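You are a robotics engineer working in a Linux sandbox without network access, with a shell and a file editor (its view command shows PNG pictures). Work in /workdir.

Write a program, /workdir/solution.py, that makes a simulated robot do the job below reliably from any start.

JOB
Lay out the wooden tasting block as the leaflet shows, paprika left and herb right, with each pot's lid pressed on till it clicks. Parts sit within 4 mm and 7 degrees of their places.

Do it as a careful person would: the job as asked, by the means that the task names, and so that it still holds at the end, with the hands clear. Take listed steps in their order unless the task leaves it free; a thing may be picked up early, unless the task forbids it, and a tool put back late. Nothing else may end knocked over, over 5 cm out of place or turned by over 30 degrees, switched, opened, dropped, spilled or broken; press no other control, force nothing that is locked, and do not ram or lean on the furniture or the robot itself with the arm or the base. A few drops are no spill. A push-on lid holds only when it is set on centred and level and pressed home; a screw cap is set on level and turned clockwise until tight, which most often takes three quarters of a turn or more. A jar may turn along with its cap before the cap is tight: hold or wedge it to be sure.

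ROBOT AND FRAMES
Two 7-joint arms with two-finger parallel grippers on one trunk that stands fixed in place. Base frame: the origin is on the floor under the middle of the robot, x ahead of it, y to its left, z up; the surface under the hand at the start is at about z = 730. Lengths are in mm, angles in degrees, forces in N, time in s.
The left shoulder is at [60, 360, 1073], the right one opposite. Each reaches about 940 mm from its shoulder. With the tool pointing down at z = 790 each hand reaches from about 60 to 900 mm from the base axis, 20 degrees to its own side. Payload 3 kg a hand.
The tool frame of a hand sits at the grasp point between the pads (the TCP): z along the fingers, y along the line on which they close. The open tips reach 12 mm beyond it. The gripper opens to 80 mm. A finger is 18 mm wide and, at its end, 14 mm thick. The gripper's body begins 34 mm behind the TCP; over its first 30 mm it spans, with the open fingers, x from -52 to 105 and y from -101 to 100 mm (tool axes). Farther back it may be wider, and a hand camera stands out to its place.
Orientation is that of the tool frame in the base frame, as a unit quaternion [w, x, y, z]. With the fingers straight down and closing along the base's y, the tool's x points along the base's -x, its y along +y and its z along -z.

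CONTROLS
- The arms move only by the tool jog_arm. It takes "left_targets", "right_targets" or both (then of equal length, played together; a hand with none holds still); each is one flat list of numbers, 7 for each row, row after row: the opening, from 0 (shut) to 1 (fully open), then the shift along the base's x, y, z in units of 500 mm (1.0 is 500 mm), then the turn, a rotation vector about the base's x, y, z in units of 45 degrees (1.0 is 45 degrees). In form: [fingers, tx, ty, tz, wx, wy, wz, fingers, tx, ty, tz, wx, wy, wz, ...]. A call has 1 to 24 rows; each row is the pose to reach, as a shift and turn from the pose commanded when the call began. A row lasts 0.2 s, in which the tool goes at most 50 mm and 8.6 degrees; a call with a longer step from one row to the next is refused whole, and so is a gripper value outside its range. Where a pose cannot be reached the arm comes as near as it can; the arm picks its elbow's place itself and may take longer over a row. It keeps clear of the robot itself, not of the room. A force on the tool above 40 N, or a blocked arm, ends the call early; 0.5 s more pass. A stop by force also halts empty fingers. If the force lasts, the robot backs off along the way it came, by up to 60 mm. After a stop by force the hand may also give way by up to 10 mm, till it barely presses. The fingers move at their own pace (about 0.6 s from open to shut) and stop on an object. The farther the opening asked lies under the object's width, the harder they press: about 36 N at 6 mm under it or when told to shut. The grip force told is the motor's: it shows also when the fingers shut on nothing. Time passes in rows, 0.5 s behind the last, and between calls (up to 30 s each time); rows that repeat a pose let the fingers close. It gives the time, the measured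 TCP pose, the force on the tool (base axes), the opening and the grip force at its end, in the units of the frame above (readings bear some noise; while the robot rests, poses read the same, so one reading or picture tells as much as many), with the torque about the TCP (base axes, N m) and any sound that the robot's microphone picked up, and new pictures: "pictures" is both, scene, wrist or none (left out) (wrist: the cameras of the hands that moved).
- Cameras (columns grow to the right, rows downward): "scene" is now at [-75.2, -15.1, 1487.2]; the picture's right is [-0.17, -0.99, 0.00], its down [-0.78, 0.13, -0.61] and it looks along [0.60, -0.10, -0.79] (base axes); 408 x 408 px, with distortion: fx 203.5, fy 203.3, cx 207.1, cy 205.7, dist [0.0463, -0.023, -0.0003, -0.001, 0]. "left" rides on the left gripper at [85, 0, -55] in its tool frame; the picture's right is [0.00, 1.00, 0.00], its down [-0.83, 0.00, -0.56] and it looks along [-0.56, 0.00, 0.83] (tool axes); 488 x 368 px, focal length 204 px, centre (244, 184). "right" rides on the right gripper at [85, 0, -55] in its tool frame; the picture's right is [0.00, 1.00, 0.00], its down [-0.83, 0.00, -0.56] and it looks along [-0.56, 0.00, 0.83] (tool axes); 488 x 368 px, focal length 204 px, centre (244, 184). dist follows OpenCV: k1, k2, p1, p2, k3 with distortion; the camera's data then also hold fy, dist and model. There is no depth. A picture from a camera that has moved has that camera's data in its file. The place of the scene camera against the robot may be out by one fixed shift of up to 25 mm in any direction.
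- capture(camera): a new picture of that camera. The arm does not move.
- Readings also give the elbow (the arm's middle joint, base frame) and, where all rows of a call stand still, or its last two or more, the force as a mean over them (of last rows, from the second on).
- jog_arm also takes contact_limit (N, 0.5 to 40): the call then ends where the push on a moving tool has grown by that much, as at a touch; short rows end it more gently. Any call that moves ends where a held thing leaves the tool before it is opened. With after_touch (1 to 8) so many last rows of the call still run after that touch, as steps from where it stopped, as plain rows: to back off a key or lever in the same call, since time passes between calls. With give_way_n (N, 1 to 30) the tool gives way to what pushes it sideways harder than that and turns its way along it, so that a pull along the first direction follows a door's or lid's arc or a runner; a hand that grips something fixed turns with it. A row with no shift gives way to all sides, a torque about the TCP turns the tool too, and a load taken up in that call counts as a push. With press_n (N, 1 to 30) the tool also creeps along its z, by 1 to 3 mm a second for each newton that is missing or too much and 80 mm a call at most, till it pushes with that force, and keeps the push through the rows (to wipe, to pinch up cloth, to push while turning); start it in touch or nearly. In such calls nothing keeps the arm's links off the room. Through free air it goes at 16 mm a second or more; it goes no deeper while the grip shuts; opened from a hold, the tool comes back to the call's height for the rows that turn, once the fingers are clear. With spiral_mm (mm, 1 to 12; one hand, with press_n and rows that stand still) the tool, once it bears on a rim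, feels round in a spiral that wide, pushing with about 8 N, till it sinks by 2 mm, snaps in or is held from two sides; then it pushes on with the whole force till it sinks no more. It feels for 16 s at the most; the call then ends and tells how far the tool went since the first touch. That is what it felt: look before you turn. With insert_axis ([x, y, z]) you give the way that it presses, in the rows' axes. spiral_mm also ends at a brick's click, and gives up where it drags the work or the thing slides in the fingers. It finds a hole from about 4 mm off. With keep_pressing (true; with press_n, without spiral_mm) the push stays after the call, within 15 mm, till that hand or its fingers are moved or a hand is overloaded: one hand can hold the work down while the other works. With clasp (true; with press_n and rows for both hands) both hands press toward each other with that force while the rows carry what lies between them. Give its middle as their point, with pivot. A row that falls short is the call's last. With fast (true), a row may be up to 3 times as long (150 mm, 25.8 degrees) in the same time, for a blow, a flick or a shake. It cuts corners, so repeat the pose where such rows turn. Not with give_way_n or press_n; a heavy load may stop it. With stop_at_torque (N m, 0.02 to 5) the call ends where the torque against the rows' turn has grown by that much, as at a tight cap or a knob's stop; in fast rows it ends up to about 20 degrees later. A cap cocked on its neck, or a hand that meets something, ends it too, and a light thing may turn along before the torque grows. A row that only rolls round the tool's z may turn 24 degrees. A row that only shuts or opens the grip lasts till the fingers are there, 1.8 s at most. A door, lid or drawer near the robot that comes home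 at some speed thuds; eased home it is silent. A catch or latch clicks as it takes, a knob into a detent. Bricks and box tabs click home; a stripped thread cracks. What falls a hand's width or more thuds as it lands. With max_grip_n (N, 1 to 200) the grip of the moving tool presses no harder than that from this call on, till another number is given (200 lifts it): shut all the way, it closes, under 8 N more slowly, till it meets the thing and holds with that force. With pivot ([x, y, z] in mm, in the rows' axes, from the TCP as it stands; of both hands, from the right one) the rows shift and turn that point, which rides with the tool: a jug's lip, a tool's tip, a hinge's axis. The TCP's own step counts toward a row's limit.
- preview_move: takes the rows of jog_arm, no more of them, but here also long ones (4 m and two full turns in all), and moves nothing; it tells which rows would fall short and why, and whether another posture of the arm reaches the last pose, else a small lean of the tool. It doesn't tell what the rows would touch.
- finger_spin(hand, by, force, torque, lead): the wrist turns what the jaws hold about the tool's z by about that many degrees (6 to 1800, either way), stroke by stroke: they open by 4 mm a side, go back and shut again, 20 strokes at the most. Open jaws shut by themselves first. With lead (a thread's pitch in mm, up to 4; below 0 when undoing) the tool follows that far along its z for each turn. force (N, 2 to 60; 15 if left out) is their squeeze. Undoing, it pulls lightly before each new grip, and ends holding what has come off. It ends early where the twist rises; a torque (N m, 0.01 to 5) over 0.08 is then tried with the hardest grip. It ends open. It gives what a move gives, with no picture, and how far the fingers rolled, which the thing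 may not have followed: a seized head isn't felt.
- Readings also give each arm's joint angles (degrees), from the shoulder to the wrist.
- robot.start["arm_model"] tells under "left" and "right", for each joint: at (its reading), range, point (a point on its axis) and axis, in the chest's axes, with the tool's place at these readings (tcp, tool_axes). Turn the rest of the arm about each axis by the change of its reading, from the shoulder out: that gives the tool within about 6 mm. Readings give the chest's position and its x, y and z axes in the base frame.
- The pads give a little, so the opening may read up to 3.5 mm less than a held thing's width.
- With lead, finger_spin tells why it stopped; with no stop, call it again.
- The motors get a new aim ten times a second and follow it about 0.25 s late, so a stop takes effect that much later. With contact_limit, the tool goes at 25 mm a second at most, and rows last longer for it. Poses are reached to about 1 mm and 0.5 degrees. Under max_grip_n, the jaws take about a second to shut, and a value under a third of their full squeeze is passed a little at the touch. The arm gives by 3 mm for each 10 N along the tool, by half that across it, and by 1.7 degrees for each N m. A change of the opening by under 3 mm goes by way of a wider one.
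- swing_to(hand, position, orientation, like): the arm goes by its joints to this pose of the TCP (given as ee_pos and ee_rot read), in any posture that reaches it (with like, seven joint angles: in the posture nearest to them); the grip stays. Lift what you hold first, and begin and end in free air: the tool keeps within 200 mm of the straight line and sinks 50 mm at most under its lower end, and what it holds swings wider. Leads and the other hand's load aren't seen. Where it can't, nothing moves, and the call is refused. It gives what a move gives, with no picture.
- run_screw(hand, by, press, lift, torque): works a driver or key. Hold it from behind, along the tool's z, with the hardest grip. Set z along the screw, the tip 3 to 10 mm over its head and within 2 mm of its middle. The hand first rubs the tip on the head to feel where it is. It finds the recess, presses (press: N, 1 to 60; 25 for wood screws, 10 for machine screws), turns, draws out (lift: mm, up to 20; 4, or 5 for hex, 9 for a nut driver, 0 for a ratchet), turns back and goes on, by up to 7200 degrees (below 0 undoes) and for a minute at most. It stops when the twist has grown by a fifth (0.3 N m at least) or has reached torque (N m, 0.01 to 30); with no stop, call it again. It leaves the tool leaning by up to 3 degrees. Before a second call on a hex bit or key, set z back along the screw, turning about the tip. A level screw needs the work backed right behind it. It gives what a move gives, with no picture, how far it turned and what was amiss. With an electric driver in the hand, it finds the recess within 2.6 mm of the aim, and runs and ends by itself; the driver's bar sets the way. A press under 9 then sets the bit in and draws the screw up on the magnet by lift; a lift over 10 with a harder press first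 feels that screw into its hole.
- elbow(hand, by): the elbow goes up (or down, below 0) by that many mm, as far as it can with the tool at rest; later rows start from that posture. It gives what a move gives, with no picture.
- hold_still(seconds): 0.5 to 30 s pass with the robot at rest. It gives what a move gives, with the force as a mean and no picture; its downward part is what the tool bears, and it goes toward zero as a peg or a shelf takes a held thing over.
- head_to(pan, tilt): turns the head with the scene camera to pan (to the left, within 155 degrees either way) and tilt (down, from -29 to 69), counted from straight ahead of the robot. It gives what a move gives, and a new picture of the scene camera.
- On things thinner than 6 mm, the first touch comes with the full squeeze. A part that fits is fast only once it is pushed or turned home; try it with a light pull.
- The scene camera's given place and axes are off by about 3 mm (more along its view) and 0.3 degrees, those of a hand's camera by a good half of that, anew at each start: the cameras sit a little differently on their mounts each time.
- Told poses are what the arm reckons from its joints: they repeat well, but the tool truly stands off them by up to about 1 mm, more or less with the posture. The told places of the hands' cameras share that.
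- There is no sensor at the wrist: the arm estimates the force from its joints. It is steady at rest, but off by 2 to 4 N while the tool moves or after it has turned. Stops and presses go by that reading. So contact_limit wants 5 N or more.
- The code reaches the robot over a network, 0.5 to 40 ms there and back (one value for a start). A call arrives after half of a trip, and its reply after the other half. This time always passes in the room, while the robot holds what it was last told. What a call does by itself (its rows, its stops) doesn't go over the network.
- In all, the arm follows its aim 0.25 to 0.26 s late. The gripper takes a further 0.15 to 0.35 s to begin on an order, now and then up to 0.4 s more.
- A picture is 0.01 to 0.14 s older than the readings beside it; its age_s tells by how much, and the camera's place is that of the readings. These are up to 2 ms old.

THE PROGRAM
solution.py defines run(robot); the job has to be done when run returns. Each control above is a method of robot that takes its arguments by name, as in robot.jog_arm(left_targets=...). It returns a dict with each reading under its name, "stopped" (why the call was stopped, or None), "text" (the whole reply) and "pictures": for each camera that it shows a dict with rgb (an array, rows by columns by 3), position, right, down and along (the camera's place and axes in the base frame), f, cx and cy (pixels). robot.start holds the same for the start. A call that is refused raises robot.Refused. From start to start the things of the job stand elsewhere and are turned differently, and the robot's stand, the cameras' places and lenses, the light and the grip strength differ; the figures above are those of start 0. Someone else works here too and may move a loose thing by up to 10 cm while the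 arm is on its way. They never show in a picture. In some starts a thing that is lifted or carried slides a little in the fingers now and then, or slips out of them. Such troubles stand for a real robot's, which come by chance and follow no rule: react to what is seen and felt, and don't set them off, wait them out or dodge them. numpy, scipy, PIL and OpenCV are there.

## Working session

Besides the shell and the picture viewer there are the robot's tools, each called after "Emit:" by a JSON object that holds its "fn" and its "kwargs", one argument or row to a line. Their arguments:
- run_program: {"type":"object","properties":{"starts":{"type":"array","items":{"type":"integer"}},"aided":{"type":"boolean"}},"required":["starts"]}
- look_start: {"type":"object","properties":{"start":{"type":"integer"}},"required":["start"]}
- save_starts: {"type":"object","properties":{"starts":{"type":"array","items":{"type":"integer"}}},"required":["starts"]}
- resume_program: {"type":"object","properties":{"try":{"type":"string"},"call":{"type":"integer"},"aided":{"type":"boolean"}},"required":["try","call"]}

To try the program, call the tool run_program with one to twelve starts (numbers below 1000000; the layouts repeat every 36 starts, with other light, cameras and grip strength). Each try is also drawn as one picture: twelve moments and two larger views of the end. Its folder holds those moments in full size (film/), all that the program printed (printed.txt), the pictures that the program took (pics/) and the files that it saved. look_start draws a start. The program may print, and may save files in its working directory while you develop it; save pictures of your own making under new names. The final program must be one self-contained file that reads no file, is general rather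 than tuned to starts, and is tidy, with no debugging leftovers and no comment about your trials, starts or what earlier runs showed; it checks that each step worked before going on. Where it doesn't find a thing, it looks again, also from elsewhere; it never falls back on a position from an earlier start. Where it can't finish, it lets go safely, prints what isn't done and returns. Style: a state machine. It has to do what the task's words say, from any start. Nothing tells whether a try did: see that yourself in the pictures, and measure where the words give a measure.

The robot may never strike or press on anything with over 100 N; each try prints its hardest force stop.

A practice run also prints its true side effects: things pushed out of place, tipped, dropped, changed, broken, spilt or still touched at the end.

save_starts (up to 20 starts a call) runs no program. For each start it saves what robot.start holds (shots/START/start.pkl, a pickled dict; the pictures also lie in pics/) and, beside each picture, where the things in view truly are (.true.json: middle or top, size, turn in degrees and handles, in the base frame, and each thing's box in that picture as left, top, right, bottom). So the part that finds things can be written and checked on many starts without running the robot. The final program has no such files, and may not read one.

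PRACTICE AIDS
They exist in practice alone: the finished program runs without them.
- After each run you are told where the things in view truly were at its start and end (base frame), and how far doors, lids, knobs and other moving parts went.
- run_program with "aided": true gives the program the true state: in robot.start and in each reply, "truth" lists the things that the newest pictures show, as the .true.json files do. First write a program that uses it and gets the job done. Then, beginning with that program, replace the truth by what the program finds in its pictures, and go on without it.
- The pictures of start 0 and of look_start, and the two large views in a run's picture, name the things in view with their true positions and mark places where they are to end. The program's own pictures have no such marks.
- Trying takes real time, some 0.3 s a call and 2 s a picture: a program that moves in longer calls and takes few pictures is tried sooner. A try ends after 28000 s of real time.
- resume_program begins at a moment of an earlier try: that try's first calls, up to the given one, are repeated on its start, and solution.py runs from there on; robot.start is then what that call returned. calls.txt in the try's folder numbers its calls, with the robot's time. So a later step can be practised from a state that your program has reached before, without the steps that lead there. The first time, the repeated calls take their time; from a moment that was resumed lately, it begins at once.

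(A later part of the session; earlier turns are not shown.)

```bash
cd /workdir; cat src/c_plan.py
```

```text
from e_scene import *

# Per kind: the height of the grasp point over the foot, and the part's width between the pads there.
GRASP_HEIGHT = {"cracker": 59.0, "sign": 56.0, "spoon": 60.0, "pot": 33.0, "lid": 13.5}
GRASP_WIDTH = {"cracker": 3.2, "sign": 4.0, "spoon": 8.0, "pot": 44.0, "lid": 50.5}
# The yaws at which the fingers close on a part's faces; a round part has one on every side.
FACE_YAWS = {"cracker": (90, 270), "sign": (0, 180), "spoon": (0, 180), **dict.fromkeys(ROUND, range(0, 360, 15))}
# Where a part can be pinched as it lies: the point, the part's axis along which the fingers close, the width.
PINCHES = {
    "cracker": [((0, y, z), 0, 3.2) for y in (-18, 0, 18) for z in (10, 18, 33, 49, 57)]
    + [((0, 0, z), 1, 54.0) for z in (12, 18, 33, 49, 55)] + [((0, y, 33.5), 2, 67.0) for y in (-13, 0, 13)],
    "sign": [((0, 0, z), axis, width) for z in (11, 18, 25) for axis, width in ((0, 14.0), (1, 4.0))]
    + [((x, 0, 52), 1, 4.0) for x in (-13, 0, 13)] + [((0, 0, 52), 0, 42.0), ((0, 0, 32), 2, 64.0)],
    "spoon": [((0, 0, z), 0, 8.0) for z in (12, 20, 30, 44)] + [((0, 0, 69), 0, 20.0)],
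    "pot": [((0, 0, 8), 0, 44.0)],
    "lid": [],
}
MEETING_POINT = (520.0, 0.0, 970.0)


@dataclass(eq=False)
class Place:
    """Where a part is to stand, in the frame of the thing that takes it (the board, to set it down a while)."""
    kind: str
    flavour: str | None
    carrier: Thing
    local: np.ndarray

    @property
    def pose(self):
        return self.carrier.pose @ self.local

    @property
    def depth(self):
        return DEPTH.get(self.carrier.kind, 0.0)

    def takes(self, part):
        return part.kind == self.kind and (part.flavour == self.flavour or None in (part.flavour, self.flavour))


def leaflet_places(scene):
    """The places of all parts, in the leaflet's order."""
    places = []
    for kind, flavour in STEPS:
        if kind == "lid":
            pot = next(pot for pot in scene.all("pot") if pot.flavour == flavour)
            places.append(Place(kind, flavour, pot, shift(z=HEIGHT["pot"] - DEPTH["pot"])))
        else:
            side = -1 if flavour == "paprika" else 1
            places += [Place(kind, flavour, scene.block, shift(side * x, y, -DEPTH["block"]))
                       for x, y, *_ in BLOCK_OPENINGS[kind]]
    return places


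@dataclass
class Grasp:
    """The tool's pose in a part's frame, the part's width between the pads, and what the grasp's oddness costs.
    The fingers come wider open by room, and may stop short by slack. Only a plain grasp can put a part in."""
    pose: np.ndarray
    width: float
    cost: float
    plain: bool = True
    room: float = 0.0
    slack: float = 3.5

    @property
    def open_to_take(self):
        return min(80.0, self.width + min(14.0, 3 * self.width) + self.room)

    @property
    def open_to_leave(self):
        return self.width + min(8.0, 2 * self.width)


@dataclass
class Transfer:
    """One hand takes a part to a place, and spins it on the way. Putting it in has failed so many times."""
    cost: float
    arm: Arm = None
    part: Thing = None
    place: Place = None
    grasp: Grasp = None
    spin: float = 0.0
    failures: int = 0

    @property
    def take(self):
        return self.part.pose @ self.grasp.pose

    @property
    def put(self):
        return self.place.pose @ turn("z", self.spin) @ self.grasp.pose

    @property
    def holding(self):
        return max(1.0, self.grasp.width - 5) < self.arm.opening < self.grasp.width + 2.3

    @property
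    def may_face_back(self):
        return self.part.kind == "spoon" and self.part.tumbled and self.grasp.plain


def lifted(pose, height):
    """A tool's pose, moved up in the plane of its pads."""
    return shift(*height * unit(UP - pose[2, 1] * pose[:3, 1])) @ pose


def plain_grasps(kind):
    """Ways to hold an upright part, the plainest first."""
    found, height, width = [], GRASP_HEIGHT[kind], GRASP_WIDTH[kind]
    if kind in ROUND:
        for tilt in (0, 8, -8, 16, -16, 24, -24, 32, -32, 40, -40, 46, -46, 52, -52):
            lean = np.radians(abs(tilt))
            tips = 12 * np.cos(lean) + 9.5 * np.sin(lean) - 12 if kind == "lid" else 0.0
            offsets = [(0, 0), (4, 0)] + [(0, 6)] * (abs(tilt) > 30) + [(4, 6), (5, 9)] * (kind == "pot" and abs(tilt) > 35)
            for up, back in offsets:
                pose = tool_pose((-back * np.sign(tilt), 0, height + tips + up), 0, tilt)
                found.append(Grasp(pose, width, abs(tilt) + 2 * up + 1.5 * back))
    else:
        asides = {"cracker": (0, 12, -12), "sign": (0, 9, -9), "spoon": (0,)}[kind]
        for yaw, tilt, up, aside in product(FACE_YAWS[kind], (0, 8, -8, 16, -16, 23, -23, 30, -30, 36, -36), (0, 4, 8), asides):
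            pose = turn("z", yaw) @ tool_pose((aside, 0, height + up), 0, tilt)
            found.append(Grasp(pose, width, abs(tilt) + 1.5 * up + abs(aside)))
    return sorted(found, key=lambda grasp: grasp.cost)


def takeover_grasps(kind):
    """Ways to take a part from the other hand: by its top, or a thin one by its side or foot, to pass it back."""
    side = 18 * (kind == "cracker")
    tops = [(abs(tilt) + 2 * up, (0, 0, GRASP_HEIGHT[kind] + up), tilt) for tilt in (0, 16, -16, 30, -30) for up in (0, 5)]
    others = [(90, (-side, 0, 13), 90), (100, (0, 0, 8), 180), (110, (-side, 0, 10), 125), (120, (side, 0, 10), -125),
              (130, (-side, 0, 33), 90), (160, (-side, 0, 56), 90), (170, (side, 0, 56), -90)]
    return [Grasp(turn("z", yaw) @ tool_pose(point, 0, tilt), GRASP_WIDTH[kind], cost, abs(tilt) < 90, room=16)
            for cost, point, tilt in tops + others * (kind in THIN) for yaw in FACE_YAWS[kind]]


GRASPS = {kind: plain_grasps(kind) for kind in THIN + ROUND}
TAKEOVERS = {kind: takeover_grasps(kind) for kind in THIN + ROUND}


def pose_cost(arm, pose, opening, obstacles):
    """What it costs to bring the tool down to a pose; infinity where it would not get there untouched."""
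    if arm.kinematics.spare_reach(pose) < 3:
        return np.inf
    fingers, body = gripper_gaps(pose, opening, obstacles, BOARD_Z)
    if fingers < 2 or body < 4:
        return np.inf
    strain = arm.kinematics.strain(pose)
    if strain < np.inf and lean_of(pose) < 155:
        body = min(body, arm.kinematics.wrist_gap(pose, obstacles))
    return np.inf if body < 4 else max(0.0, 4 - fingers) * 2 + max(0.0, 14 - body) * 1.5 + strain


def best_spin(arm, grasp, pose, spins, opening, obstacles):
    """The cheapest of some spins (None for any) that make no difference to a part at a pose, and its cost."""
    ahead = np.degrees(np.arctan2(*(pose[:2, 3] - arm.kinematics.shoulder[:2])[::-1]))
    stride = 5 if lean_of(grasp.pose) < 145 else 15
    spins = spins or [(0.0, ahead - tool_angles(pose @ grasp.pose)[0] + spin) for spin in range(0, 360, stride)]
    best = np.inf, None
    options = [(extra + 0.02 * abs(wrap(tool_angles(pose @ turn("z", spin) @ grasp.pose)[0] - ahead)), spin)
               for extra, spin in spins]
    for extra, spin in sorted(options):
        if extra < best[0]:
            cost = extra + pose_cost(arm, pose @ turn("z", spin) @ grasp.pose, opening, obstacles)
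            if cost < best[0]:
                best = cost, spin
    return best


def near(points, pose):
    return points[np.linalg.norm(points[:, :2] - pose[:2, 3], axis=1) < 330]


def spins_to_take(part):
    """A round part may be taken from any side, but a leaning one only near its two level sides."""
    if part.kind in THIN:
        return [(0.0, 0)]
    downhill = np.degrees(np.arctan2(part.pose[2, 1], part.pose[2, 0]))
    spins = [(abs(aside) / 2, downhill + side + aside) for side in (0, 180) for aside in (0, 10, -10, 20, -20)]
    return None if lean_of(part.pose) < 8 else spins


def spins_to_leave(place):
    return None if place.kind in ROUND or not place.depth else [(0.0, 0)] + [(40.0, 180)] * (place.kind == "cracker")


def plan_direct(arms, part, place, obstacles, limit=np.inf):
    """The cheapest way to take a part to a place in one go; one without an arm if none is under the limit."""
    at_start, at_goal = near(obstacles, part.pose), near(obstacles, place.pose)
    best = Transfer(limit)
    for grasp, arm in product(GRASPS[part.kind], arms):
        cost = grasp.cost + 3 * arm.parked
        if cost < best.cost:
            taking, first = best_spin(arm, grasp, part.pose, spins_to_take(part), grasp.open_to_take, at_start)
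            if cost + taking < best.cost:
                leaving, last = best_spin(arm, grasp, place.pose, spins_to_leave(place), grasp.open_to_leave, at_goal)
                if cost + taking + leaving < best.cost:
                    spun = replace(grasp, pose=turn("z", first) @ grasp.pose)
                    best = Transfer(cost + taking + leaving, arm, part, place, spun, last - first)
    return best


def plan_onward(transfers, places, obstacles):
    """The way to the first of some places that a part reaches with the hand and grasp of any of some transfers."""
    for place, transfer in product(places, transfers):
        cost, spin = best_spin(transfer.arm, transfer.grasp, place.pose, spins_to_leave(place),
                               transfer.grasp.open_to_leave, near(obstacles, place.pose))
        if cost < np.inf:
            return replace(transfer, cost=cost, place=place, spin=spin)
    return None


def pinches(part):
    """Ways to pinch a part from above as it lies, each with the pose to which the tool must be free to go.
    From there it feels its way on, so that the tips find the surface under a flat part."""
    for point, axis, width in PINCHES[part.kind]:
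        closing = part.pose[:3, axis]
        level = width > 5 and abs(closing[2]) < min(0.75, 10 / width)
        yaw, bank = np.degrees([np.arctan2(-closing[0], closing[1]), 0.0 if level else np.arcsin(closing[2])])
        for side, tilt, short, room in product((1, -1), (0, 14, -14, 28, -28, 42, -42), (0, 5, 9, 13, 17), (8, 0)):
            if abs(bank) < 50:
                tool = tool_pose(apply(part.pose, point), yaw + 90 * (1 - side), tilt, side * bank)
                cost = 0.6 * abs(tilt) + 0.5 * abs(bank) + short - room
                grasp = inverse(part.pose) @ tool @ shift(z=-min(short, 4))
                yield Grasp(grasp, width, cost, False, room, max(short, 4)), tool @ shift(z=-short)


def takeovers(kind, grasp):
    """The grasps with which the other hand keeps clear of one that holds a part; on a round one they cross."""
    hand = apply(grasp.pose, gripper_points(grasp.open_to_leave))
    for other in TAKEOVERS[kind]:
        _, parallel, alongside = (other.pose[:3, :3] * grasp.pose[:3, :3]).sum(0)
        if alongside < 0.5 and (kind in THIN or abs(parallel) < 0.14):
            if min(gripper_gaps(other.pose, other.open_to_take, hand)) > 6:
                yield other


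def plan_pinch(arms, part, place, obstacles, limit):
    """The cheapest way to pick a part up as it lies, for the other hand to take it over."""
    obstacles, own, best = near(obstacles, part.pose), apply(part.pose, POINTS[part.kind]), Transfer(limit)
    for grasp, free in sorted(pinches(part), key=lambda item: item[0].cost):
        if grasp.cost + 60 >= best.cost:
            break
        path = (lifted(part.pose @ grasp.pose, height) for height in (0, 12, 24, 36))
        if (all(min(gripper_gaps(pose, grasp.open_to_take, own)) > 2.5 for pose in path)
                and gripper_gaps(free, grasp.width, obstacles)[0] > 0.5):
            missed = sum(distance(free, miss) < 25 and angle_between(free, miss) < 10 for miss in part.misses)
            for arm in arms:
                cost = grasp.cost + 60 + 30 * missed + pose_cost(arm, free, grasp.open_to_take, obstacles)
                following = next(takeovers(part.kind, grasp), None) if cost < best.cost else None
                if following and cost + following.cost / 2 < best.cost:
                    best = Transfer(cost + following.cost / 2, arm, part, place, grasp)
    return best


def meeting_pose(*transfers):
    """A pose of a part in free air at which two hands, each from its own side, hold it with ease."""
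    turns = Rotation.from_quat(np.random.default_rng(0).normal(size=(6000, 4))).as_matrix()
    awkwardness = 0.0
    for transfer in transfers:
        tools = turns @ transfer.grasp.pose[:3, :3]
        awkwardness += (np.abs(tools[:, 2, 1]) > 0.8) - tools[:, :, 2] @ [0.25, 0.8 * transfer.arm.kinematics.inward, -0.55]
    for rotation in turns[np.argsort(awkwardness)[:200]]:
        pose = shift(*MEETING_POINT)
        pose[:3, :3] = rotation
        if all(transfer.arm.kinematics.strain(pose @ transfer.grasp.pose @ shift(z=-back)) < 5
               for transfer in transfers for back in (0, 90)):
            return pose
    raise Setback("the hands cannot meet")


def plan_takeover(transfer, arm, places, obstacles):
    """How another hand takes a part over: so that it can put it in one of some places, or else can pass it back."""
    options = [replace(transfer, arm=arm, grasp=grasp) for grasp in takeovers(transfer.part.kind, transfer.grasp)]
    return (plan_onward([option for option in options if option.grasp.plain], places, obstacles)
            or next((option for option in options if not option.grasp.plain), None))


def resting_places(scene, arms, part):
    """Free spots for a part on the board and just before it, first those that both hands reach best."""
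    obstacles = scene.obstacles(part)
    spots = [shift(x, y) for x, y, _ in patch(BOARD_SIZE[0] - 80, BOARD_SIZE[1] - 70, 0, 35)]
    spots += [shift(x, -BOARD_SIZE[1] / 2 - 50, TABLE_Z - BOARD_Z) for x in np.linspace(-280, 280, 9)]
    places = [Place(part.kind, part.flavour, scene.board, spot) for spot in spots]
    places = [place for place in places if np.linalg.norm(obstacles[:, :2] - place.pose[:2, 3], axis=1).min() > 42]
    return sorted(places, key=lambda place: -min(arm.kinematics.spare_reach(tool_pose(place.pose[:3, 3])) for arm in arms))


def easiest(arms, frames, position, yaws):
    """An arm, and its poses at a position in each of some frames, at the one of some yaws that it takes most easily."""
    ways = [(arm, [frame @ tool_pose(position, yaw) for frame in frames]) for arm, yaw in product(arms, yaws)]
    return min(ways, key=lambda way: sum(map(way[0].kinematics.strain, way[1])) + 3 * way[0].parked)


def surroundings(scene, part):
    """All other things, and the ground around a part."""
    floor = patch(170, 170, 0, 4) + part.middle[:3, 3]
    return np.vstack([scene.obstacles(part), np.c_[floor[:, :2], scene.ground(floor, part)]])


def plan_drag(scene, arms, part):
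    """An arm, the pose at which its fingertips rest on a part, and the way along which the part gains most room."""
    obstacles = near(surroundings(scene, part), part.pose)
    own = apply(part.pose, np.vstack([box_points(*box) for box in BOXES[part.kind]]))
    x, y, _ = part.middle[:3, 3]
    top = own[np.linalg.norm(own[:, :2] - [x, y], axis=1) < 10, 2].max()
    walls = obstacles[obstacles[:, 2] > own[:, 2].min() + 5]
    low, high = np.array(BOXES[part.kind], float).transpose(1, 0, 2)
    ways = {bearing: 36 * turn("z", bearing)[:3, 0] for bearing in range(0, 360, 30)}
    room = {bearing: sum(box_gaps(apply(inverse(part.pose), walls - share * way), low, high).min()
                         for share in (0.3, 0.6, 1)) for bearing, way in ways.items()}
    for bearing, ahead in product(sorted(room, key=room.get, reverse=True)[:4], (0, 0.17)):
        for side, arm in product((0, 180, 90, 270), sorted(arms, key=lambda arm: arm.parked)):
            start = tool_pose([x, y, top + 12] + ahead * ways[bearing], bearing + side)
            if all(pose_cost(arm, pose, 4, obstacles) < np.inf for pose in (start, shift(*ways[bearing]) @ start)):
                return arm, start, ways[bearing]
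    return None


def plan(scene, arms, part, place):
    """The next transfer that brings a part to its place: straight there, or by way of a rest or the other hand."""
    obstacles = surroundings(scene, part) if part.astray else scene.obstacles(part)
    upright = lean_of(part.pose) < (50 if part.kind in THIN else 8)
    best = plan_direct(arms, part, place, obstacles) if upright else Transfer(np.inf)
    if part.astray:
        pinch = plan_pinch(arms, part, place, obstacles, best.cost)
        best = pinch if pinch.arm else best
    if part.kind in ROUND and best.cost > 45:
        for rest in resting_places(scene, arms, part)[:16]:
            onward = plan_direct(arms, Thing(part.kind, part.flavour, rest.pose), place, obstacles, best.cost - 25)
            if onward.arm:
                first = plan_direct(arms, part, rest, obstacles, 2 * (best.cost - 25 - onward.cost))
                if first.arm:
                    best = replace(first, cost=first.cost / 2 + 25 + onward.cost)
    return best
```

```bash
cd /workdir; cat src/b_motion.py; cat src/e_scene.py
```

```text
from a_geometry import *

PARKING = {"left": (400.0, 500.0, 910.0), "right": (400.0, -500.0, 910.0)}


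class Setback(Exception):
    """A step did not work out as planned."""


class Refusal(Setback):
    """The robot refused a call, and nothing moved."""


class Body:
    """The robot and its newest readings."""

    def __init__(self, robot):
        self.robot = robot
        self.reading = robot.start
        self.clicks = 0
        chest = shift(*robot.start["chest position"])
        chest[:3, :3] = Rotation.from_matrix(np.array(robot.start["chest axes"]).T).as_matrix()
        self.arms = {name: Arm(self, name, Kinematics(robot.start["arm_model"][name], chest)) for name in HANDS}

    def call(self, control, **arguments):
        try:
            reply = getattr(self.robot, control)(**arguments)
        except self.robot.Refused as refusal:
            raise Refusal(f"{control} was refused: {refusal}") from refusal
        self.reading = {**self.reading, **reply}
        self.clicks += "snap" in str(reply.get("heard"))
        return reply


class Arm:
    """An arm with its hand. The bias corrects the places that it tells, the mount those of its camera."""

    TRAVEL_Z = 910.0

    def __init__(self, body, name, kinematics):
        self.body, self.name, self.kinematics = body, name, kinematics
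        self.bias, self.mount = np.eye(4), np.eye(4)
        self.asked_opening = 80.0
        self.aim = self.pose
        self.parking = tool_pose(PARKING[name])

    @property
    def pose(self):
        w, x, y, z = self.body.reading[self.name + "_ee_rot"]
        pose = shift(*self.body.reading[self.name + "_ee_pos"])
        pose[:3, :3] = Rotation.from_quat([x, y, z, w]).as_matrix()
        return self.bias @ pose

    @property
    def joints(self):
        return np.array(self.body.reading[self.name + "_joint angles"], float)

    @property
    def opening(self):
        return self.body.reading[self.name + "_opening"]

    @property
    def parked(self):
        return distance(self.pose, self.parking) < 10

    def correct(self, bias, mount):
        self.bias, self.aim, self.mount = bias @ self.bias, bias @ self.aim, self.mount @ mount

    def jog(self, poses, **options):
        """Pass through the poses, one a row, in one call. Rows count from the pose last asked for."""
        start, rows = self.aim, []
        for pose in poses:
            rows += [self.asked_opening / 80, *(pose[:3, 3] - start[:3, 3]) / 500, *rotation_between(start, pose) / 45]
        reply = self.body.call("jog_arm", **{self.name + "_targets": [float(v) for v in rows]}, **options)
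        if "on the row's line" in (reply["stopped"] or ""):
            along = unit(poses[-1][:3, 3] - start[:3, 3])
            self.aim = shift(*along * (along @ (self.pose[:3, 3] - start[:3, 3]))) @ start
        else:
            self.aim = self.pose if reply["stopped"] or "press_n" in options else poses[-1]
        return reply

    def line(self, goal, step=25.0, **options):
        """Go straight to a nearby pose; the reply tells whether the move was stopped."""
        start = self.aim
        spin = rotation_between(start, goal)
        count = min(23, int(max(distance(start, goal) / step, np.linalg.norm(spin) / 6)) + 1)
        poses = []
        for share in np.linspace(0, 1, count + 1)[1:]:
            pose = shift(*(start[:3, 3] + share * (goal[:3, 3] - start[:3, 3])))
            pose[:3, :3] = Rotation.from_rotvec(share * spin, degrees=True).as_matrix() @ start[:3, :3]
            poses.append(pose)
        return self.jog(poses + poses[-1:], **options)

    def go(self, goal, step=25.0, **options):
        """Go straight to a nearby pose through free air."""
        for _ in range(2):
            reply = self.line(goal, step, **options)
            if reply["stopped"]:
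                raise Setback(f"the {self.name} hand was stopped: {reply['stopped']}")
            if distance(self.pose, goal) < 3:
                return
            self.aim = self.pose
        raise Setback(f"the {self.name} hand fell short")

    def touch(self, goal, force, step=2.5):
        """Go down to a pose, and a little beyond, till the hand bears on something; gives the height left."""
        reply = self.line(shift(z=-6 - 0.4 * (force - 8)) @ goal, step, contact_limit=force)
        if "left the tool" in (reply["stopped"] or ""):
            raise Setback(f"the {self.name} hand lost its hold")
        return self.pose[2, 3] - goal[2, 3]

    def ease_off(self):
        """Stop pressing on whatever keeps the fingertips short of their aim."""
        short = (inverse(self.pose) @ self.aim)[2, 3]
        if short > 1:
            self.line(self.aim @ shift(z=-short))

    def rise(self, height, step=20.0):
        if self.aim[2, 3] < height - 3:
            self.go(shift(z=height - self.aim[2, 3]) @ self.aim, step)

    def set_opening(self, opening, **options):
        self.asked_opening = opening
        return self.jog([self.aim], **options)

    def swing(self, joints, pose=None):
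        pose = self.kinematics.forward(joints)[0] if pose is None else pose
        x, y, z, w = Rotation.from_matrix(pose[:3, :3]).as_quat()
        reply = self.body.call("swing_to", hand=self.name, position=(inverse(self.bias) @ pose)[:3, 3].tolist(),
                               orientation=[float(v) for v in (w, x, y, z)], like=[float(v) for v in joints])
        self.aim = self.pose if reply["stopped"] else pose
        if reply["stopped"]:
            raise Setback(f"the {self.name} arm was stopped: {reply['stopped']}")

    def unfold(self):
        """From any posture to one with the elbow ahead and inward, which all later moves keep."""
        x, y, z = self.aim[:3, 3]
        if abs(y) > 510:
            self.go(shift(480 - x, 300 * np.sign(y) - y, max(0.0, 960 - z)) @ self.aim)
        self.swing(np.array([15.0 if self.name == "right" else 0.0, 12, 0, 104, 0, 64, 15]))
        self.swing(self.kinematics.solve(self.pose), self.pose)

    def route(self, goal):
        """Poses on the straight way to the goal, turning the way that the wrist allows, and their joint angles."""
        joints = self.kinematics.solve(goal)
        if joints is None:
            raise Setback(f"the {self.name} hand cannot reach that far")
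        first, last = (np.r_[pose[:3, 3], tool_angles(pose)] for pose in (self.pose, goal))
        roll = (joints[6] - self.joints[6]) * np.sign(self.kinematics.forward(joints)[2][6, 2])
        last[3] += 360 * round((first[3] + roll - last[3]) / 360)
        poses = [self.kinematics.drawn_in(tool_pose(key[:3], *key[3:])) for key in np.linspace(first, last, 9)[1:-1]]
        return [(pose, self.kinematics.solve(pose)) for pose in poses] + [(goal, joints)]

    def keeps_to(self, way):
        """Whether one swing to the end of a way stays close to all of it."""
        end = way[-1][1]
        for share, (pose, _) in zip(np.linspace(0, 1, len(way) + 1)[1:], way[:-1]):
            passed = self.kinematics.forward(self.joints + share * (end - self.joints))[0]
            if distance(passed, pose) > 45 or passed[2, 3] < pose[2, 3] - 10 or passed[:3, 2] @ pose[:3, 2] < 0.99:
                return False
        return True

    def follow(self, way):
        while way:
            stops = [i for i, (_, joints) in enumerate(way[:-1])
                     if joints is not None and self.kinematics.slack(joints) > 4 and joints[3] > 45] + [len(way) - 1]
            stop = max((i for i in stops if self.keeps_to(way[:i + 1])), default=stops[0])
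            self.swing(way[stop][1], way[stop][0])
            way = way[stop + 1:]

    def travel(self, goal):
        """Up to a height that clears everything, then across to the goal, which lies at least that high.
        The arm comes to rest there, since a picture is a little older than the pose that is told with it."""
        self.rise(self.TRAVEL_Z)
        try:
            self.follow(self.route(goal))
        except Refusal:
            self.unfold()
            self.follow(self.route(goal))
        self.body.call("hold_still", seconds=0.5)

    def above(self, pose):
        return shift(z=max(0.0, self.TRAVEL_Z - pose[2, 3])) @ pose

    def vantages(self, target, height=925.0):
        """Three poses at one point, as nearly over a target as the arm reaches, that see it from three sides."""
        ahead = target[:2, 3] - self.kinematics.shoulder[:2]
        bearing = np.degrees(np.arctan2(ahead[1], ahead[0]))
        for back in range(15, 600, 15):
            x, y = target[:2, 3] - back * unit(ahead)
            poses = [tool_pose((x, y, height), bearing + side) for side in (-65, 0, 65)]
            if all(self.kinematics.strain(pose) < 8 for pose in poses):
                return poses
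        raise Setback(f"the {self.name} hand cannot look there")
from b_motion import *
from d_vision import *


def patch(width, length, z, spacing):
    xs, ys = (np.linspace(-side / 2, side / 2, int(side / spacing) + 1) for side in (width, length))
    return np.stack(np.meshgrid(xs, ys, z), -1).reshape(-1, 3)


# Points at which a thing has its own tint, which is its flavour where no other is named.
SKIN = {"board": patch(680, 280, 0, 30), "block": patch(245, 135, 0, 15), "holder": patch(160, 65, 0, 10),
        "pot": patch(24, 24, HEIGHT["pot"], 4), "lid": np.vstack([cylinder_points(r, 10, 10) for r in (8, 15, 22)]),
        "cracker": np.vstack([patch(0, 48, 66, 2), *(patch(0, 52, z, 52) for z in range(36, 64, 4))]),
        "sign": POINTS["sign"][::2], "spoon": POINTS["spoon"][::2]}
TINT = {"board": "white", "block": "wood", "holder": "dark", "spoon": "wood"}
TABLE_AREA = (380.0, -650.0), (1000.0, 400.0)
MAY_LEAN = (6.0, 6.0, 6.0, 15.0, 15.0, 3.0)


@dataclass(eq=False)
class Thing:
    """A thing, with its pose in the frame of what carries it: another thing, a hand, or nothing.
    Misses are the tool's poses at which taking it failed."""
    kind: str
    flavour: str | None
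    local: np.ndarray
    carrier: object = None
    lost: bool = False
    clicked: bool = False
    tumbled: bool = False
    misses: list = field(default_factory=list)

    def __str__(self):
        return f"{self.flavour or ''} {self.kind}".strip()

    @property
    def pose(self):
        return self.local if self.carrier is None else self.carrier.pose @ self.local

    def set_pose(self, pose):
        self.local = pose if self.carrier is None else inverse(self.carrier.pose) @ pose

    def put_on(self, carrier, local):
        self.carrier, self.local = carrier, local

    def let_go(self):
        self.put_on(None, self.pose)
        self.lost = self.tumbled = True

    @property
    def held(self):
        return isinstance(self.carrier, Arm)

    @property
    def astray(self):
        """Whether this is a thin part that is neither seated nor held, or a round one that has toppled."""
        return self.carrier is None and (self.kind in THIN or lean_of(self.pose) > 30)

    @property
    def middle(self):
        return self.pose @ shift(z=HEIGHT.get(self.kind, 0.0) / 2)

    @property
    def tint(self):
        return TINT.get(self.kind, self.flavour)

    @property
    def looks(self):
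        return LOOKS[self.kind, self.flavour]

    @property
    def solids(self):
        margin = 2.5 * (self.kind in THIN + ROUND)
        return [(self.pose, np.array(low) - margin, np.array(high) + margin) for low, high in BOXES[self.kind]]


def area_around(pose, reach):
    return pose[:2, 3] - reach, pose[:2, 3] + reach


def spun_level(pose):
    """A pose, spun about its z axis by the least that makes its x axis level."""
    return pose @ turn("z", wrap(2 * np.degrees(np.arctan2(-pose[2, 0], pose[2, 1]))) / 2)


def likeliest(thing, pose):
    """Of the poses in which a part looks the same, the likeliest one. The top of a cracker or lid is its higher
    end or, where it lies flat, the end that is farther from where its foot was. A spoon lies on its bowl's flat."""
    if thing.kind in ("cracker", "lid"):
        ends = pose, pose @ overturned(thing.kind)
        pose = min(ends, key=lean_of if abs(pose[2, 2]) > 0.45 else lambda end: np.linalg.norm((end - thing.pose)[:2, 3]))
    if thing.kind in ROUND or thing.kind == "spoon" and lean_of(pose) > 50:
        return spun_level(pose)
    return min(pose, pose @ turn("z", 180), key=lambda front: angle_between(thing.pose, front))


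class Scene:
    """What is known of the things on the table."""

    def __init__(self):
        self.things = []
        self.board = self.block = None

    def all(self, kind):
        return [thing for thing in self.things if thing.kind == kind]

    def others(self, *left_out):
        return [thing for thing in self.things if not (thing.lost or thing.held or thing in left_out)]

    def solids(self, thing):
        """What may hide a thing."""
        below = [thing.carrier] if thing.kind == "lid" else []
        return [solid for other in self.others(thing, *below) for solid in other.solids]

    def obstacles(self, *left_out):
        return np.vstack([apply(thing.pose, POINTS[thing.kind]) for thing in self.others(*left_out)])

    @property
    def board_solid(self):
        return self.board.pose, *slab_box((*BOARD_SIZE, BOARD_Z - TABLE_Z))

    def ground(self, points, *left_out):
        """The height of the highest thing at each point, as seen from above."""
        heights = np.full(points.shape[:-1], TABLE_Z)
        for pose, low, high in [self.board_solid] + [solid for thing in self.others(*left_out) for solid in thing.solids]:
            if lean_of(pose) < 20:
                x, y = np.moveaxis((points[..., :2] - pose[:2, 3]) @ pose[:2, :2], -1, 0)
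                over = (low[0] < x) & (x < high[0]) & (low[1] < y) & (y < high[1])
                heights = np.maximum(heights, over * (pose[2, 3] + high[2]))
        return heights

    def inside_board(self, pose):
        """How far a place lies inside the board's edge."""
        return (np.array(BOARD_SIZE) / 2 - np.abs(apply(inverse(self.board.pose), pose[:3, 3])[:2])).min()

    def share(self, thing, views, tint=None, reach=2.5):
        """The share of a thing that has its tint within reach, of all that is in sight and not before its like."""
        tint = tint or thing.tint
        if tint is None:
            return max(self.share(thing, views, flavour) for flavour in FLAVOURS)
        points, matches = apply(thing.pose, SKIN[thing.kind]), []
        alike = [solid for other in self.others(thing) if other.tint == tint and other.kind in THIN + ROUND
                 for solid in other.solids] if thing.kind in THIN else []
        for view in views:
            seen = view.sees(points, self.solids(thing)) & view.sees(points + 90 * unit(points - view.eye), alike)
            matches += list(view.tint_gaps(points[seen], tint) < reach)
        return np.mean(matches) if len(matches) >= 10 else 0.0

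    def try_at(self, thing, pose, views):
        """Fit a thing near a pose and leave it there; gives the fit, and the share of it that has the right tint."""
        thing.set_pose(pose)
        solids = self.solids(thing)
        best = fit(thing.looks, pose, views, solids, MAY_LEAN if lean_of(pose) > 5 else ON_LEVEL)
        if thing.kind == "lid" and thing.carrier is None and best.support < 0.8:
            leaning = fit(thing.looks, best.pose, views, solids, MAY_LEAN, reaches=(8, 6, 4, 3, 2, 1.5, 1.5))
            best = leaning if leaning.support > best.support + 0.15 and leaning.pose[2, 3] > TABLE_Z - 3 else best
        thing.set_pose(best.pose)
        return best, self.share(thing, views) * (best.count >= 15)

    def measure(self, thing, views):
        """Refine the pose of a thing that should be about where it was; tells whether it is."""
        before = thing.pose
        least, least_last, most_doubt = (0.4, 0.4, 2.5) if thing.kind in ROUND else (0.45, 0.2, 1.0)
        for recent in (views, views[-1:])[:len(views)]:
            found, share = self.try_at(thing, before, recent)
            if share > 0.35 and found.support > least and found.last_support > least_last and found.doubt < most_doubt:
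                return True
        thing.set_pose(before)
        return False

    def gapes(self, part, views):
        """Whether the opening in which a part should stand is dark and empty."""
        height = DEPTH[part.carrier.kind] + 0.5
        rings = [apply(part.pose, cylinder_points(radius, height, height)) for radius in (1.5, 8)]
        shades = [np.divide(*(np.median(view.sample(view.project(ring)[None])) + 1 for ring in rings))
                  for view in views if view.sees(rings[0], self.solids(part)).all()]
        return bool(shades) and np.median(shades) < 0.18

    def confirm(self, thing, views):
        """Whether a thing is where it is thought to be. A thin part may lean a little in its opening.
        On the block, a spoon's tint alone does not tell."""
        if thing.kind == "spoon" and thing.carrier is self.block and self.gapes(thing, views):
            return False
        if thing.kind in THIN or thing.clicked:
            return self.share(thing, views, reach=4.5) > 0.35
        return self.measure(thing, views)

    def lean(self, cracker, views):
        """How far a cracker leans in its slot: the angle at which the edges of its top show most clearly."""
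        angles, pivot = np.arange(-7.5, 8, 0.5), shift(z=DEPTH["block"] / 2)
        poses = [cracker.pose @ pivot @ turn("y", angle) @ inverse(pivot) for angle in angles]
        steps = [Sighting(cracker.looks, pose, views, (), 1).steps.max(1) for pose in poses]
        clearness = [np.log(step.clip(0.7, 8) / 0.7).sum() / max(len(step), 1) for step in steps]
        return angles[np.argmax(gaussian_filter1d(clearness, 1) - 0.01 * np.abs(angles))]

    def stances(self, thing, pose):
        """The poses that a thing may have where it shows from above."""
        if thing.kind in ROUND:
            inside = self.inside_board(pose)
            return [pose] * int(inside > -30) + [shift(z=TABLE_Z - BOARD_Z) @ pose] * int(-130 < inside < -15)
        if thing.kind == "board":
            return [pose if pose[0, 1] > 0 else pose @ turn("z", 180)]
        return [pose, pose @ turn("z", 180)]

    def find(self, thing, views, area):
        """Look for a thing, with what it carries, anywhere in an area; tells whether it was found."""
        before, rated = thing.local, []
        load = [part for part in self.others() if part.carrier is thing]
        foot = {"block": BOARD_Z + BLOCK_SIZE[2], "holder": BOARD_Z + HOLDER_SIZE[2]}.get(thing.kind, BOARD_Z)
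        taken = [other.pose for other in self.others(thing) if other.kind in (thing.kind, *ROUND) and other.carrier is None]
        for pose in search(thing.looks, views, foot, area, 2 if thing.kind in ("board", "block") else 8):
            if all(distance(pose, other) > 35 for other in taken):
                for stance in self.stances(thing, pose):
                    found, share = self.try_at(thing, stance, views)
                    agreement = found.support * share
                    if load and agreement > 0.2:
                        agreement *= np.sqrt(np.mean([self.share(part, views) for part in load]))
                    rated.append((agreement, thing.local))
        agreement, local = max(rated, key=lambda item: item[0], default=(0, None))
        thing.lost = agreement < {"board": 0.2, "lid": 0.55, "pot": 0.3}.get(thing.kind, 0.4)
        thing.local = before if thing.lost else local
        return not thing.lost

    def settle(self, thing, views):
        """Fit a round part level on the ground or, failing that, as it seems to lie; gives the fit's support."""
        pose = thing.pose
        x, y, _ = apply(pose, UP * HEIGHT[thing.kind])
        level = shift(x, y, self.ground(cylinder_points(15, 0, 0) + [x, y, 0], thing).max())
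        support = self.try_at(thing, level, views)[0].support if thing.carrier is None and lean_of(pose) < 25 else 0.0
        return support if support > 0.7 else self.try_at(thing, pose, views)[0].support

    def find_again(self, thing, views, places, area):
        """Look for a lost thing in an area; a part may be seated at one of some places, or lie anyhow.
        It is left at the best guess, and a round one is checked by its edges."""
        if thing.kind not in THIN + ROUND:
            return self.find(thing, views, area)
        table, leaflet = (shift(z=TABLE_Z), *slab_box((4000, 4000, 10))), (self.board.pose @ LEAFLET[0], *LEAFLET[1:])
        alike = [leaflet] + [solid for other in self.others(thing) if other.tint == thing.tint for solid in other.solids]
        silhouettes = Silhouettes(thing.kind, thing.tint, views, [table, leaflet, self.board_solid, *self.solids(thing)],
                                  alike + [table] * (thing.tint == "wood"), lambda points: self.ground(points, thing))
        pose, quality = silhouettes.search(area, [place.pose for place in places])
        thing.put_on(None, likeliest(thing, pose))
        seat = next((place for place in places if distance(place.pose, thing.pose) < 5 and lean_of(thing.pose) < 12), None)
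        if seat:
            thing.put_on(seat.carrier, seat.local)
        if thing.kind in ROUND:
            thing.lost = quality * self.settle(thing, views) < 0.2
        else:
            thing.lost = not (self.confirm(thing, views) if seat else quality > 0.35)
        return not thing.lost

    def add(self, kind, flavour, views):
        """Look for one more thing of the set; a holder comes full, and its parts' tints tell their flavours."""
        thing = Thing(kind, flavour, np.eye(4))
        parts = [Thing(part, None, shift(x, y, -DEPTH[kind]), thing)
                 for part, openings in HOLDER_OPENINGS.items() for x, y, *_ in openings if kind == "holder"]
        self.things += [thing, *parts]
        self.find(thing, views, TABLE_AREA)
        for part in parts:
            if part.kind != "spoon" and not thing.lost:
                part.flavour = max(FLAVOURS, key=lambda tint: self.share(part, views, tint))
            part.lost = thing.lost or self.share(part, views) < 0.25
        return thing

    def find_block(self, views):
        self.things = []
        self.block = self.add("block", None, views)
        return not self.block.lost

    def take_stock(self, views):
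        """Look for everything else; tells whether the set is complete."""
        self.things = [self.block]
        self.board = self.add("board", None, views)
        for kind, flavours in (("holder", (None, None)), ("lid", FLAVOURS), ("pot", FLAVOURS)):
            for flavour in flavours:
                self.add(kind, flavour, views)
        found = Counter((thing.kind, thing.flavour) for thing in self.others())
        return not self.board.lost and all(
            found[kind, flavour] == (3 if kind == "cracker" else 1)
            for kind, flavour in STEPS if kind != "spoon") and found["spoon", None] == 2
```

```bash
cd /workdir; sed -n 120,200p runs/036_start217/notes.txt | grep -v "fit " | cut -c1-200; cat tmp/drop.py | head -120
```

```text
 410.6 #253 GRASP HERB CRACKER pic 50
 413.6 #255   SETBACK the fingers did not get round the herb cracker
 413.6 #255 RECOVER HERB CRACKER pic 50
 416.9 #257 CHOOSE pic 50
 416.9 #257 SEEK pic 50
 426.6 #266     silhouette cracker 3 q0.85 (672.2 -329.0 810.5 y91.2 l169.7) 
 426.6 #266     confirm herb cracker True 0.61
 426.6 #266 CHOOSE pic 53
 426.6 #266   plan herb cracker right cost 7 tilt -0 from (674.7 -320.5 744.0 y-89.6 l0.0) to block (686.8 -119.2 746.0 y-37.0 l0.0) spin 0 
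 426.6 #266 APPROACH HERB CRACKER pic 53
 438.7 #272 GRASP HERB CRACKER pic 55
 441.6 #274   SETBACK the fingers did not get round the herb cracker
 441.6 #274 RECOVER HERB CRACKER pic 55
 444.8 #276 CHOOSE pic 55
 444.8 #276 SEEK pic 55
 454.5 #285     silhouette cracker 3 q0.82 (674.1 -317.4 744.9 y-88.6 l10.0) 
 454.5 #285     confirm herb cracker True 0.57
 454.5 #285 CHOOSE pic 58
 454.5 #285   plan herb cracker right cost 7 tilt -0 from (674.5 -320.4 744.0 y-89.6 l0.0) to block (686.8 -119.2 746.0 y-37.0 l0.0) spin 0 
 454.5 #285 APPROACH HERB CRACKER pic 58
 467.1 #291 GRASP HERB CRACKER pic 60
 470.1 #293   SETBACK the fingers did not get round the herb cracker
 470.1 #293 RECOVER HERB CRACKER pic 60
 473.6 #295 CHOOSE pic 60
 473.6 #295 SEEK pic 60
 483.2 #304     silhouette cracker 3 q0.80 (672.6 -329.0 811.0 y-88.6 l170.0) 
 483.2 #304     confirm herb cracker True 0.58
 483.2 #304 CHOOSE pic 63
 483.2 #304   plan herb cracker right cost 7 tilt -0 from (674.3 -320.4 744.0 y-89.5 l0.0) to block (686.8 -119.2 746.0 y-37.0 l0.0) spin 0 
 483.2 #304 APPROACH HERB CRACKER pic 63
 496.2 #310 GRASP HERB CRACKER pic 65
 499.2 #312   SETBACK the fingers did not get round the herb cracker
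 499.2 #312 RECOVER HERB CRACKER pic 65
 502.4 #314 CHOOSE pic 65
 502.4 #314 SEEK pic 65
 512.1 #323     silhouette cracker 3 q0.83 (672.5 -329.1 811.3 y91.2 l170.0) 
 512.1 #323     confirm herb cracker True 0.58
 512.1 #323 CHOOSE pic 68
 512.1 #323   plan herb cracker right cost 7 tilt -0 from (674.6 -320.4 744.0 y-89.7 l0.0) to block (686.8 -119.2 746.0 y-37.0 l0.0) spin 0 
 512.1 #323 APPROACH HERB CRACKER pic 68
 527.4 #329 GRASP HERB CRACKER pic 70
 530.5 #331   SETBACK the fingers did not get round the herb cracker
 530.5 #331 RECOVER HERB CRACKER pic 70
 533.9 #333 CHOOSE pic 70
 533.9 #333 SEEK pic 70
 543.6 #342     silhouette cracker 3 q0.84 (672.7 -329.0 811.0 y-88.6 l170.3) 
 543.6 #342     confirm herb cracker True 0.58
 543.6 #342 CHOOSE pic 73
 543.6 #342   plan herb cracker left cost 17 tilt -0 from (674.5 151.9 744.0 y-89.8 l0.0) to block (686.8 -119.2 746.0 y-37.0 l0.0) spin 0 
 543.6 #342 APPROACH HERB CRACKER pic 73
 565.6 #351 GRASP HERB CRACKER pic 75
 573.0 #356   held op 2.5
 575.9 #359   HEARD thud
 577.0 #359 DROP herb cracker f 0.50 pic 75
 577.0 #360   HEARD thud
 578.2 #360 RECOVER HERB CRACKER pic 75
 579.3 #361 CHOOSE pic 75
 579.3 #361 SEEK pic 75
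 590.8 #370     silhouette cracker 3 q0.87 (761.4 -34.6 739.8 y-56.0 l85.6) 
 610.3 #379     silhouette cracker 3 q0.90 (722.5 19.6 745.6 y114.9 l95.7) 
 610.3 #379     herb cracker (722.5 19.6 745.6 y114.9 l95.7) 
 610.3 #379 CHOOSE pic 81
 610.3 #379 DRAG pic 81
 610.3 #379     drag plan herb cracker (741.8 -7.6 742.3 y114.9 l95.7) ('right', '(744.8 -12.9 756.9 y30.0 l180.0)', array([ 18., -31.,   0.]))
 638.5 #389     touch 6 left -1.8 op 4.3
 645.3 #391   SETBACK the right hand fell short
 645.3 #391 RECOVER HERB CRACKER pic 81
 650.9 #394 CHOOSE pic 81
 650.9 #394 SEEK pic 81
 665.1 #403     silhouette cracker 3 q0.89 (774.6 -55.7 739.9 y-78.1 l87.6) 
 684.1 #412     silhouette cracker 3 q0.89 (735.2 -1.2 741.6 y63.6 l90.6) 
import pickle, time, traceback
LOG, CALLS, NOTES = [], [], []
CUR = {'state': '', 'job': None}
def note(*a):
    j = CUR['job']
    NOTES.append('%6.1f #%d ' % (j.body.reading['time_s'], len(CALLS)) + ' '.join(str(x) for x in a))
def fmt(p):
    return '(%.1f %.1f %.1f y%.1f l%.1f)' % (*p[:3, 3], yaw_of(p), lean_of(p))
class Proxy:
    def __init__(s, r): s._r = r; s.start = r.start; s.Refused = r.Refused
    def __getattr__(s, n):
        f = getattr(s._r, n)
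        def g(**k):
            r = f(**k); CALLS.append((n, k, {a: b for a, b in r.items() if a not in ('pictures', 'truth')}))
            if n == 'capture':
                P = dict(r['pictures'][k['camera']]); j = CUR['job']
                P['tag'] = CUR['state']; P['truth'] = r.get('truth'); P['t'] = j.body.reading['time_s']; P['call'] = len(CALLS)
                if k['camera'] != 'scene':
                    arm = j.body.arms[k['camera']]
                    P['ee'] = arm.pose[:3, 3]; P['R'] = arm.pose[:3, :3]; P['opening'] = arm.opening; P['hand'] = arm.name; P['mount'] = arm.mount; P['bias'] = arm.bias
                    P['things'] = [(t.kind, t.flavour, t.pose, t.lost, t.held, j.scene.things.index(t.carrier) if t.carrier in j.scene.things else None) for t in j.scene.things]
                LOG.append(P)
            if r.get('heard'): note('  HEARD', r['heard'])
            if r.get('stopped') and 'as much as was asked' not in r['stopped']: note('  STOPPED', r['stopped'])
            return r
        return g
def _wrap_state(name):
    f = getattr(Job, name)
    def g(self):
        t = self.transfer
        CUR['state'] = name + (' %s' % t.part if t and t.part and name not in ('choose', 'inspect', 'seek', 'finish', 'sight', 'straighten', 'drag') else '')
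        note(CUR['state'].upper(), 'pic', len(LOG))
        try: r = f(self)
        except Setback as e:
            note('  SETBACK', e); raise
        if name in ('choose', 'divert') and r.name in ('APPROACH', 'CARRY'):
            t = self.transfer
            note('  plan', t.part, t.arm.name, 'cost %.0f' % t.cost, 'tilt %.0f' % tool_angles(t.take)[1], 'from', fmt(t.part.pose), 'to', t.place.carrier, fmt(t.place.pose), 'spin %.0f' % t.spin, '' if t.grasp.plain else 'PINCH w%.0f at %s' % (t.grasp.width, t.grasp.pose[:3, 3].round()))
        if name == 'take_over':
            t = self.transfer; note('  taken', t.arm.name, t.grasp.plain, t.grasp.pose[:3, 3].round(), 'op', t.arm.opening, self.partner.arm.opening, 'F', self.body.reading[t.arm.name + '_wrist_force'])
        if name == 'grasp': note('  held op', self.transfer.arm.opening)
        if name == 'calibrate':
            for a in self.arms: note('  mount', a.name, np.round(a.bias[:3, 3], 1), np.round(a.mount[:3, 3], 2), np.round(rotation_between(np.eye(4), a.mount), 2))
        if name in ('take_stock', 'seek'):
            for t in self.scene.things:
                if name == 'take_stock' and t.carrier is None or t.lost or t.astray: note('   ', t, fmt(t.pose), 'LOST' * bool(t.lost))
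        return r
    setattr(Job, name, g)
for _s in State:
    if _s.name != 'DONE': _wrap_state(_s.name.lower())
_try_at = Scene.try_at
def _ta(self, thing, pose, views):
    r = _try_at(self, thing, pose, views)
    if not CUR['state'].startswith(('survey', 'take_stock')):
        d = inverse(pose) @ r[0].pose
        note('    fit', thing, len(views), 'n%d s%.2f l%.2f d%.2f a%.2f' % (r[0].count, r[0].support, r[0].last_support, r[0].doubt, r[1]), 'move %.1f %.1f %.2f' % (d[0, 3], d[1, 3], yaw_of(d)), fmt(r[0].pose))
    return r
Scene.try_at = _ta
_search = Silhouettes.search
def _ss(self, area, likely):
    r = _search(self, area, likely); note('    silhouette', self.kind, len(self.views), 'q%.2f' % r[1], fmt(r[0]), 'seat' * any(r[0] is p for p in likely)); return r
Silhouettes.search = _ss
_confirm = Scene.confirm
def _cf(self, thing, views):
    r = _confirm(self, thing, views)
    if thing.kind in THIN: note('    confirm', thing, r, '%.2f' % self.share(thing, views))
    return r
Scene.confirm = _cf
_lean = Scene.lean
def _ln(self, part, views):
    r = _lean(self, part, views); tr = [min(x['tilt'], 180 - x['tilt']) for P in LOG[-3:] for x in P.get('truth') or [] if 'cracker' in x['name'] and np.linalg.norm(x['centre'] - part.middle[:3, 3]) < 8]
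    note('    lean', part, part.local[0, 3], r, 'true', tr[-1:]); return r
Scene.lean = _ln
_touch = Arm.touch
def _tc(self, goal, force, step=2.5):
    r = _touch(self, goal, force, step); note('    touch', force, 'left %.1f' % r, 'op', self.opening); return r
Arm.touch = _tc
def run(robot):
    t0 = time.process_time()
    job = Job(Proxy(robot)); CUR['job'] = job
    try: job.run()
    except Exception:
        print(traceback.format_exc()[-900:])
    finally:
        note('END cpu %.0f' % (time.process_time() - t0))
        open('notes.txt', 'w').write('\n'.join(NOTES) + '\n')
        pickle.dump(LOG, open('log.pkl', 'wb')); pickle.dump(CALLS, open('calls.pkl', 'wb'))
_bm = bowl_match
def bowl_match(view, pose):
    r = _bm(view, pose); note('    bowl %.3f' % r); return r
_pd = plan_drag
def plan_drag(scene, arms, part):
    r = _pd(scene, arms, part); note('    drag plan', part, fmt(part.middle), r and (r[0].name, fmt(r[1]), r[2].round())); return r
_carry = Job.carry
def _dc(self):
    t = self.transfer; arm, part = t.arm, t.part
    if not hasattr(self, 'rng'):
        self.rng = np.random.default_rng(int(abs(self.scene.block.pose[0, 3] * 1000))); self.n = self.rng.integers(EVERY); self.seen = set()
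    if part in self.seen: return _carry(self)
    self.seen.add(part); self.n += 1
    if part.kind in KINDS and self.n % EVERY == 0:
        f = self.rng.choice([0, 0, self.rng.uniform(0.1, 0.5), self.rng.uniform(0.5, 1.0)])
        way = arm.route(arm.above(t.put))
        if f: arm.travel(way[int(f * 7.99)][0])
        arm.asked_opening = t.grasp.open_to_take
        d = np.r_[self.rng.normal(0, 8, 2), 10]
        arm.jog([shift(*(d * k)) @ arm.aim for k in (1, 2, 3)])
        note('DROP', part, 'f %.2f' % f, 'pic', len(LOG))
        arm.set_opening(0.0)
        if True: raise Setback('practice drop of the %s' % part)
    return _carry(self)
Job.carry = _dc
EVERY, KINDS = 3, ('cracker','sign','spoon','lid','pot')
_plan = plan
def plan(scene, arms, part, place):
    j = CUR['job']
    if part.tumbled and part.carrier is None and j.drags[part] < (1 if part.astray else 2 * (part.kind == 'lid')): return Transfer(np.inf)
    if any(p.astray and not p.lost and place.takes(p) for p in scene.things) and not part.astray: return Transfer(np.inf)
    return _plan(scene, arms, part, place)
_sp = Job.spare_parts
```

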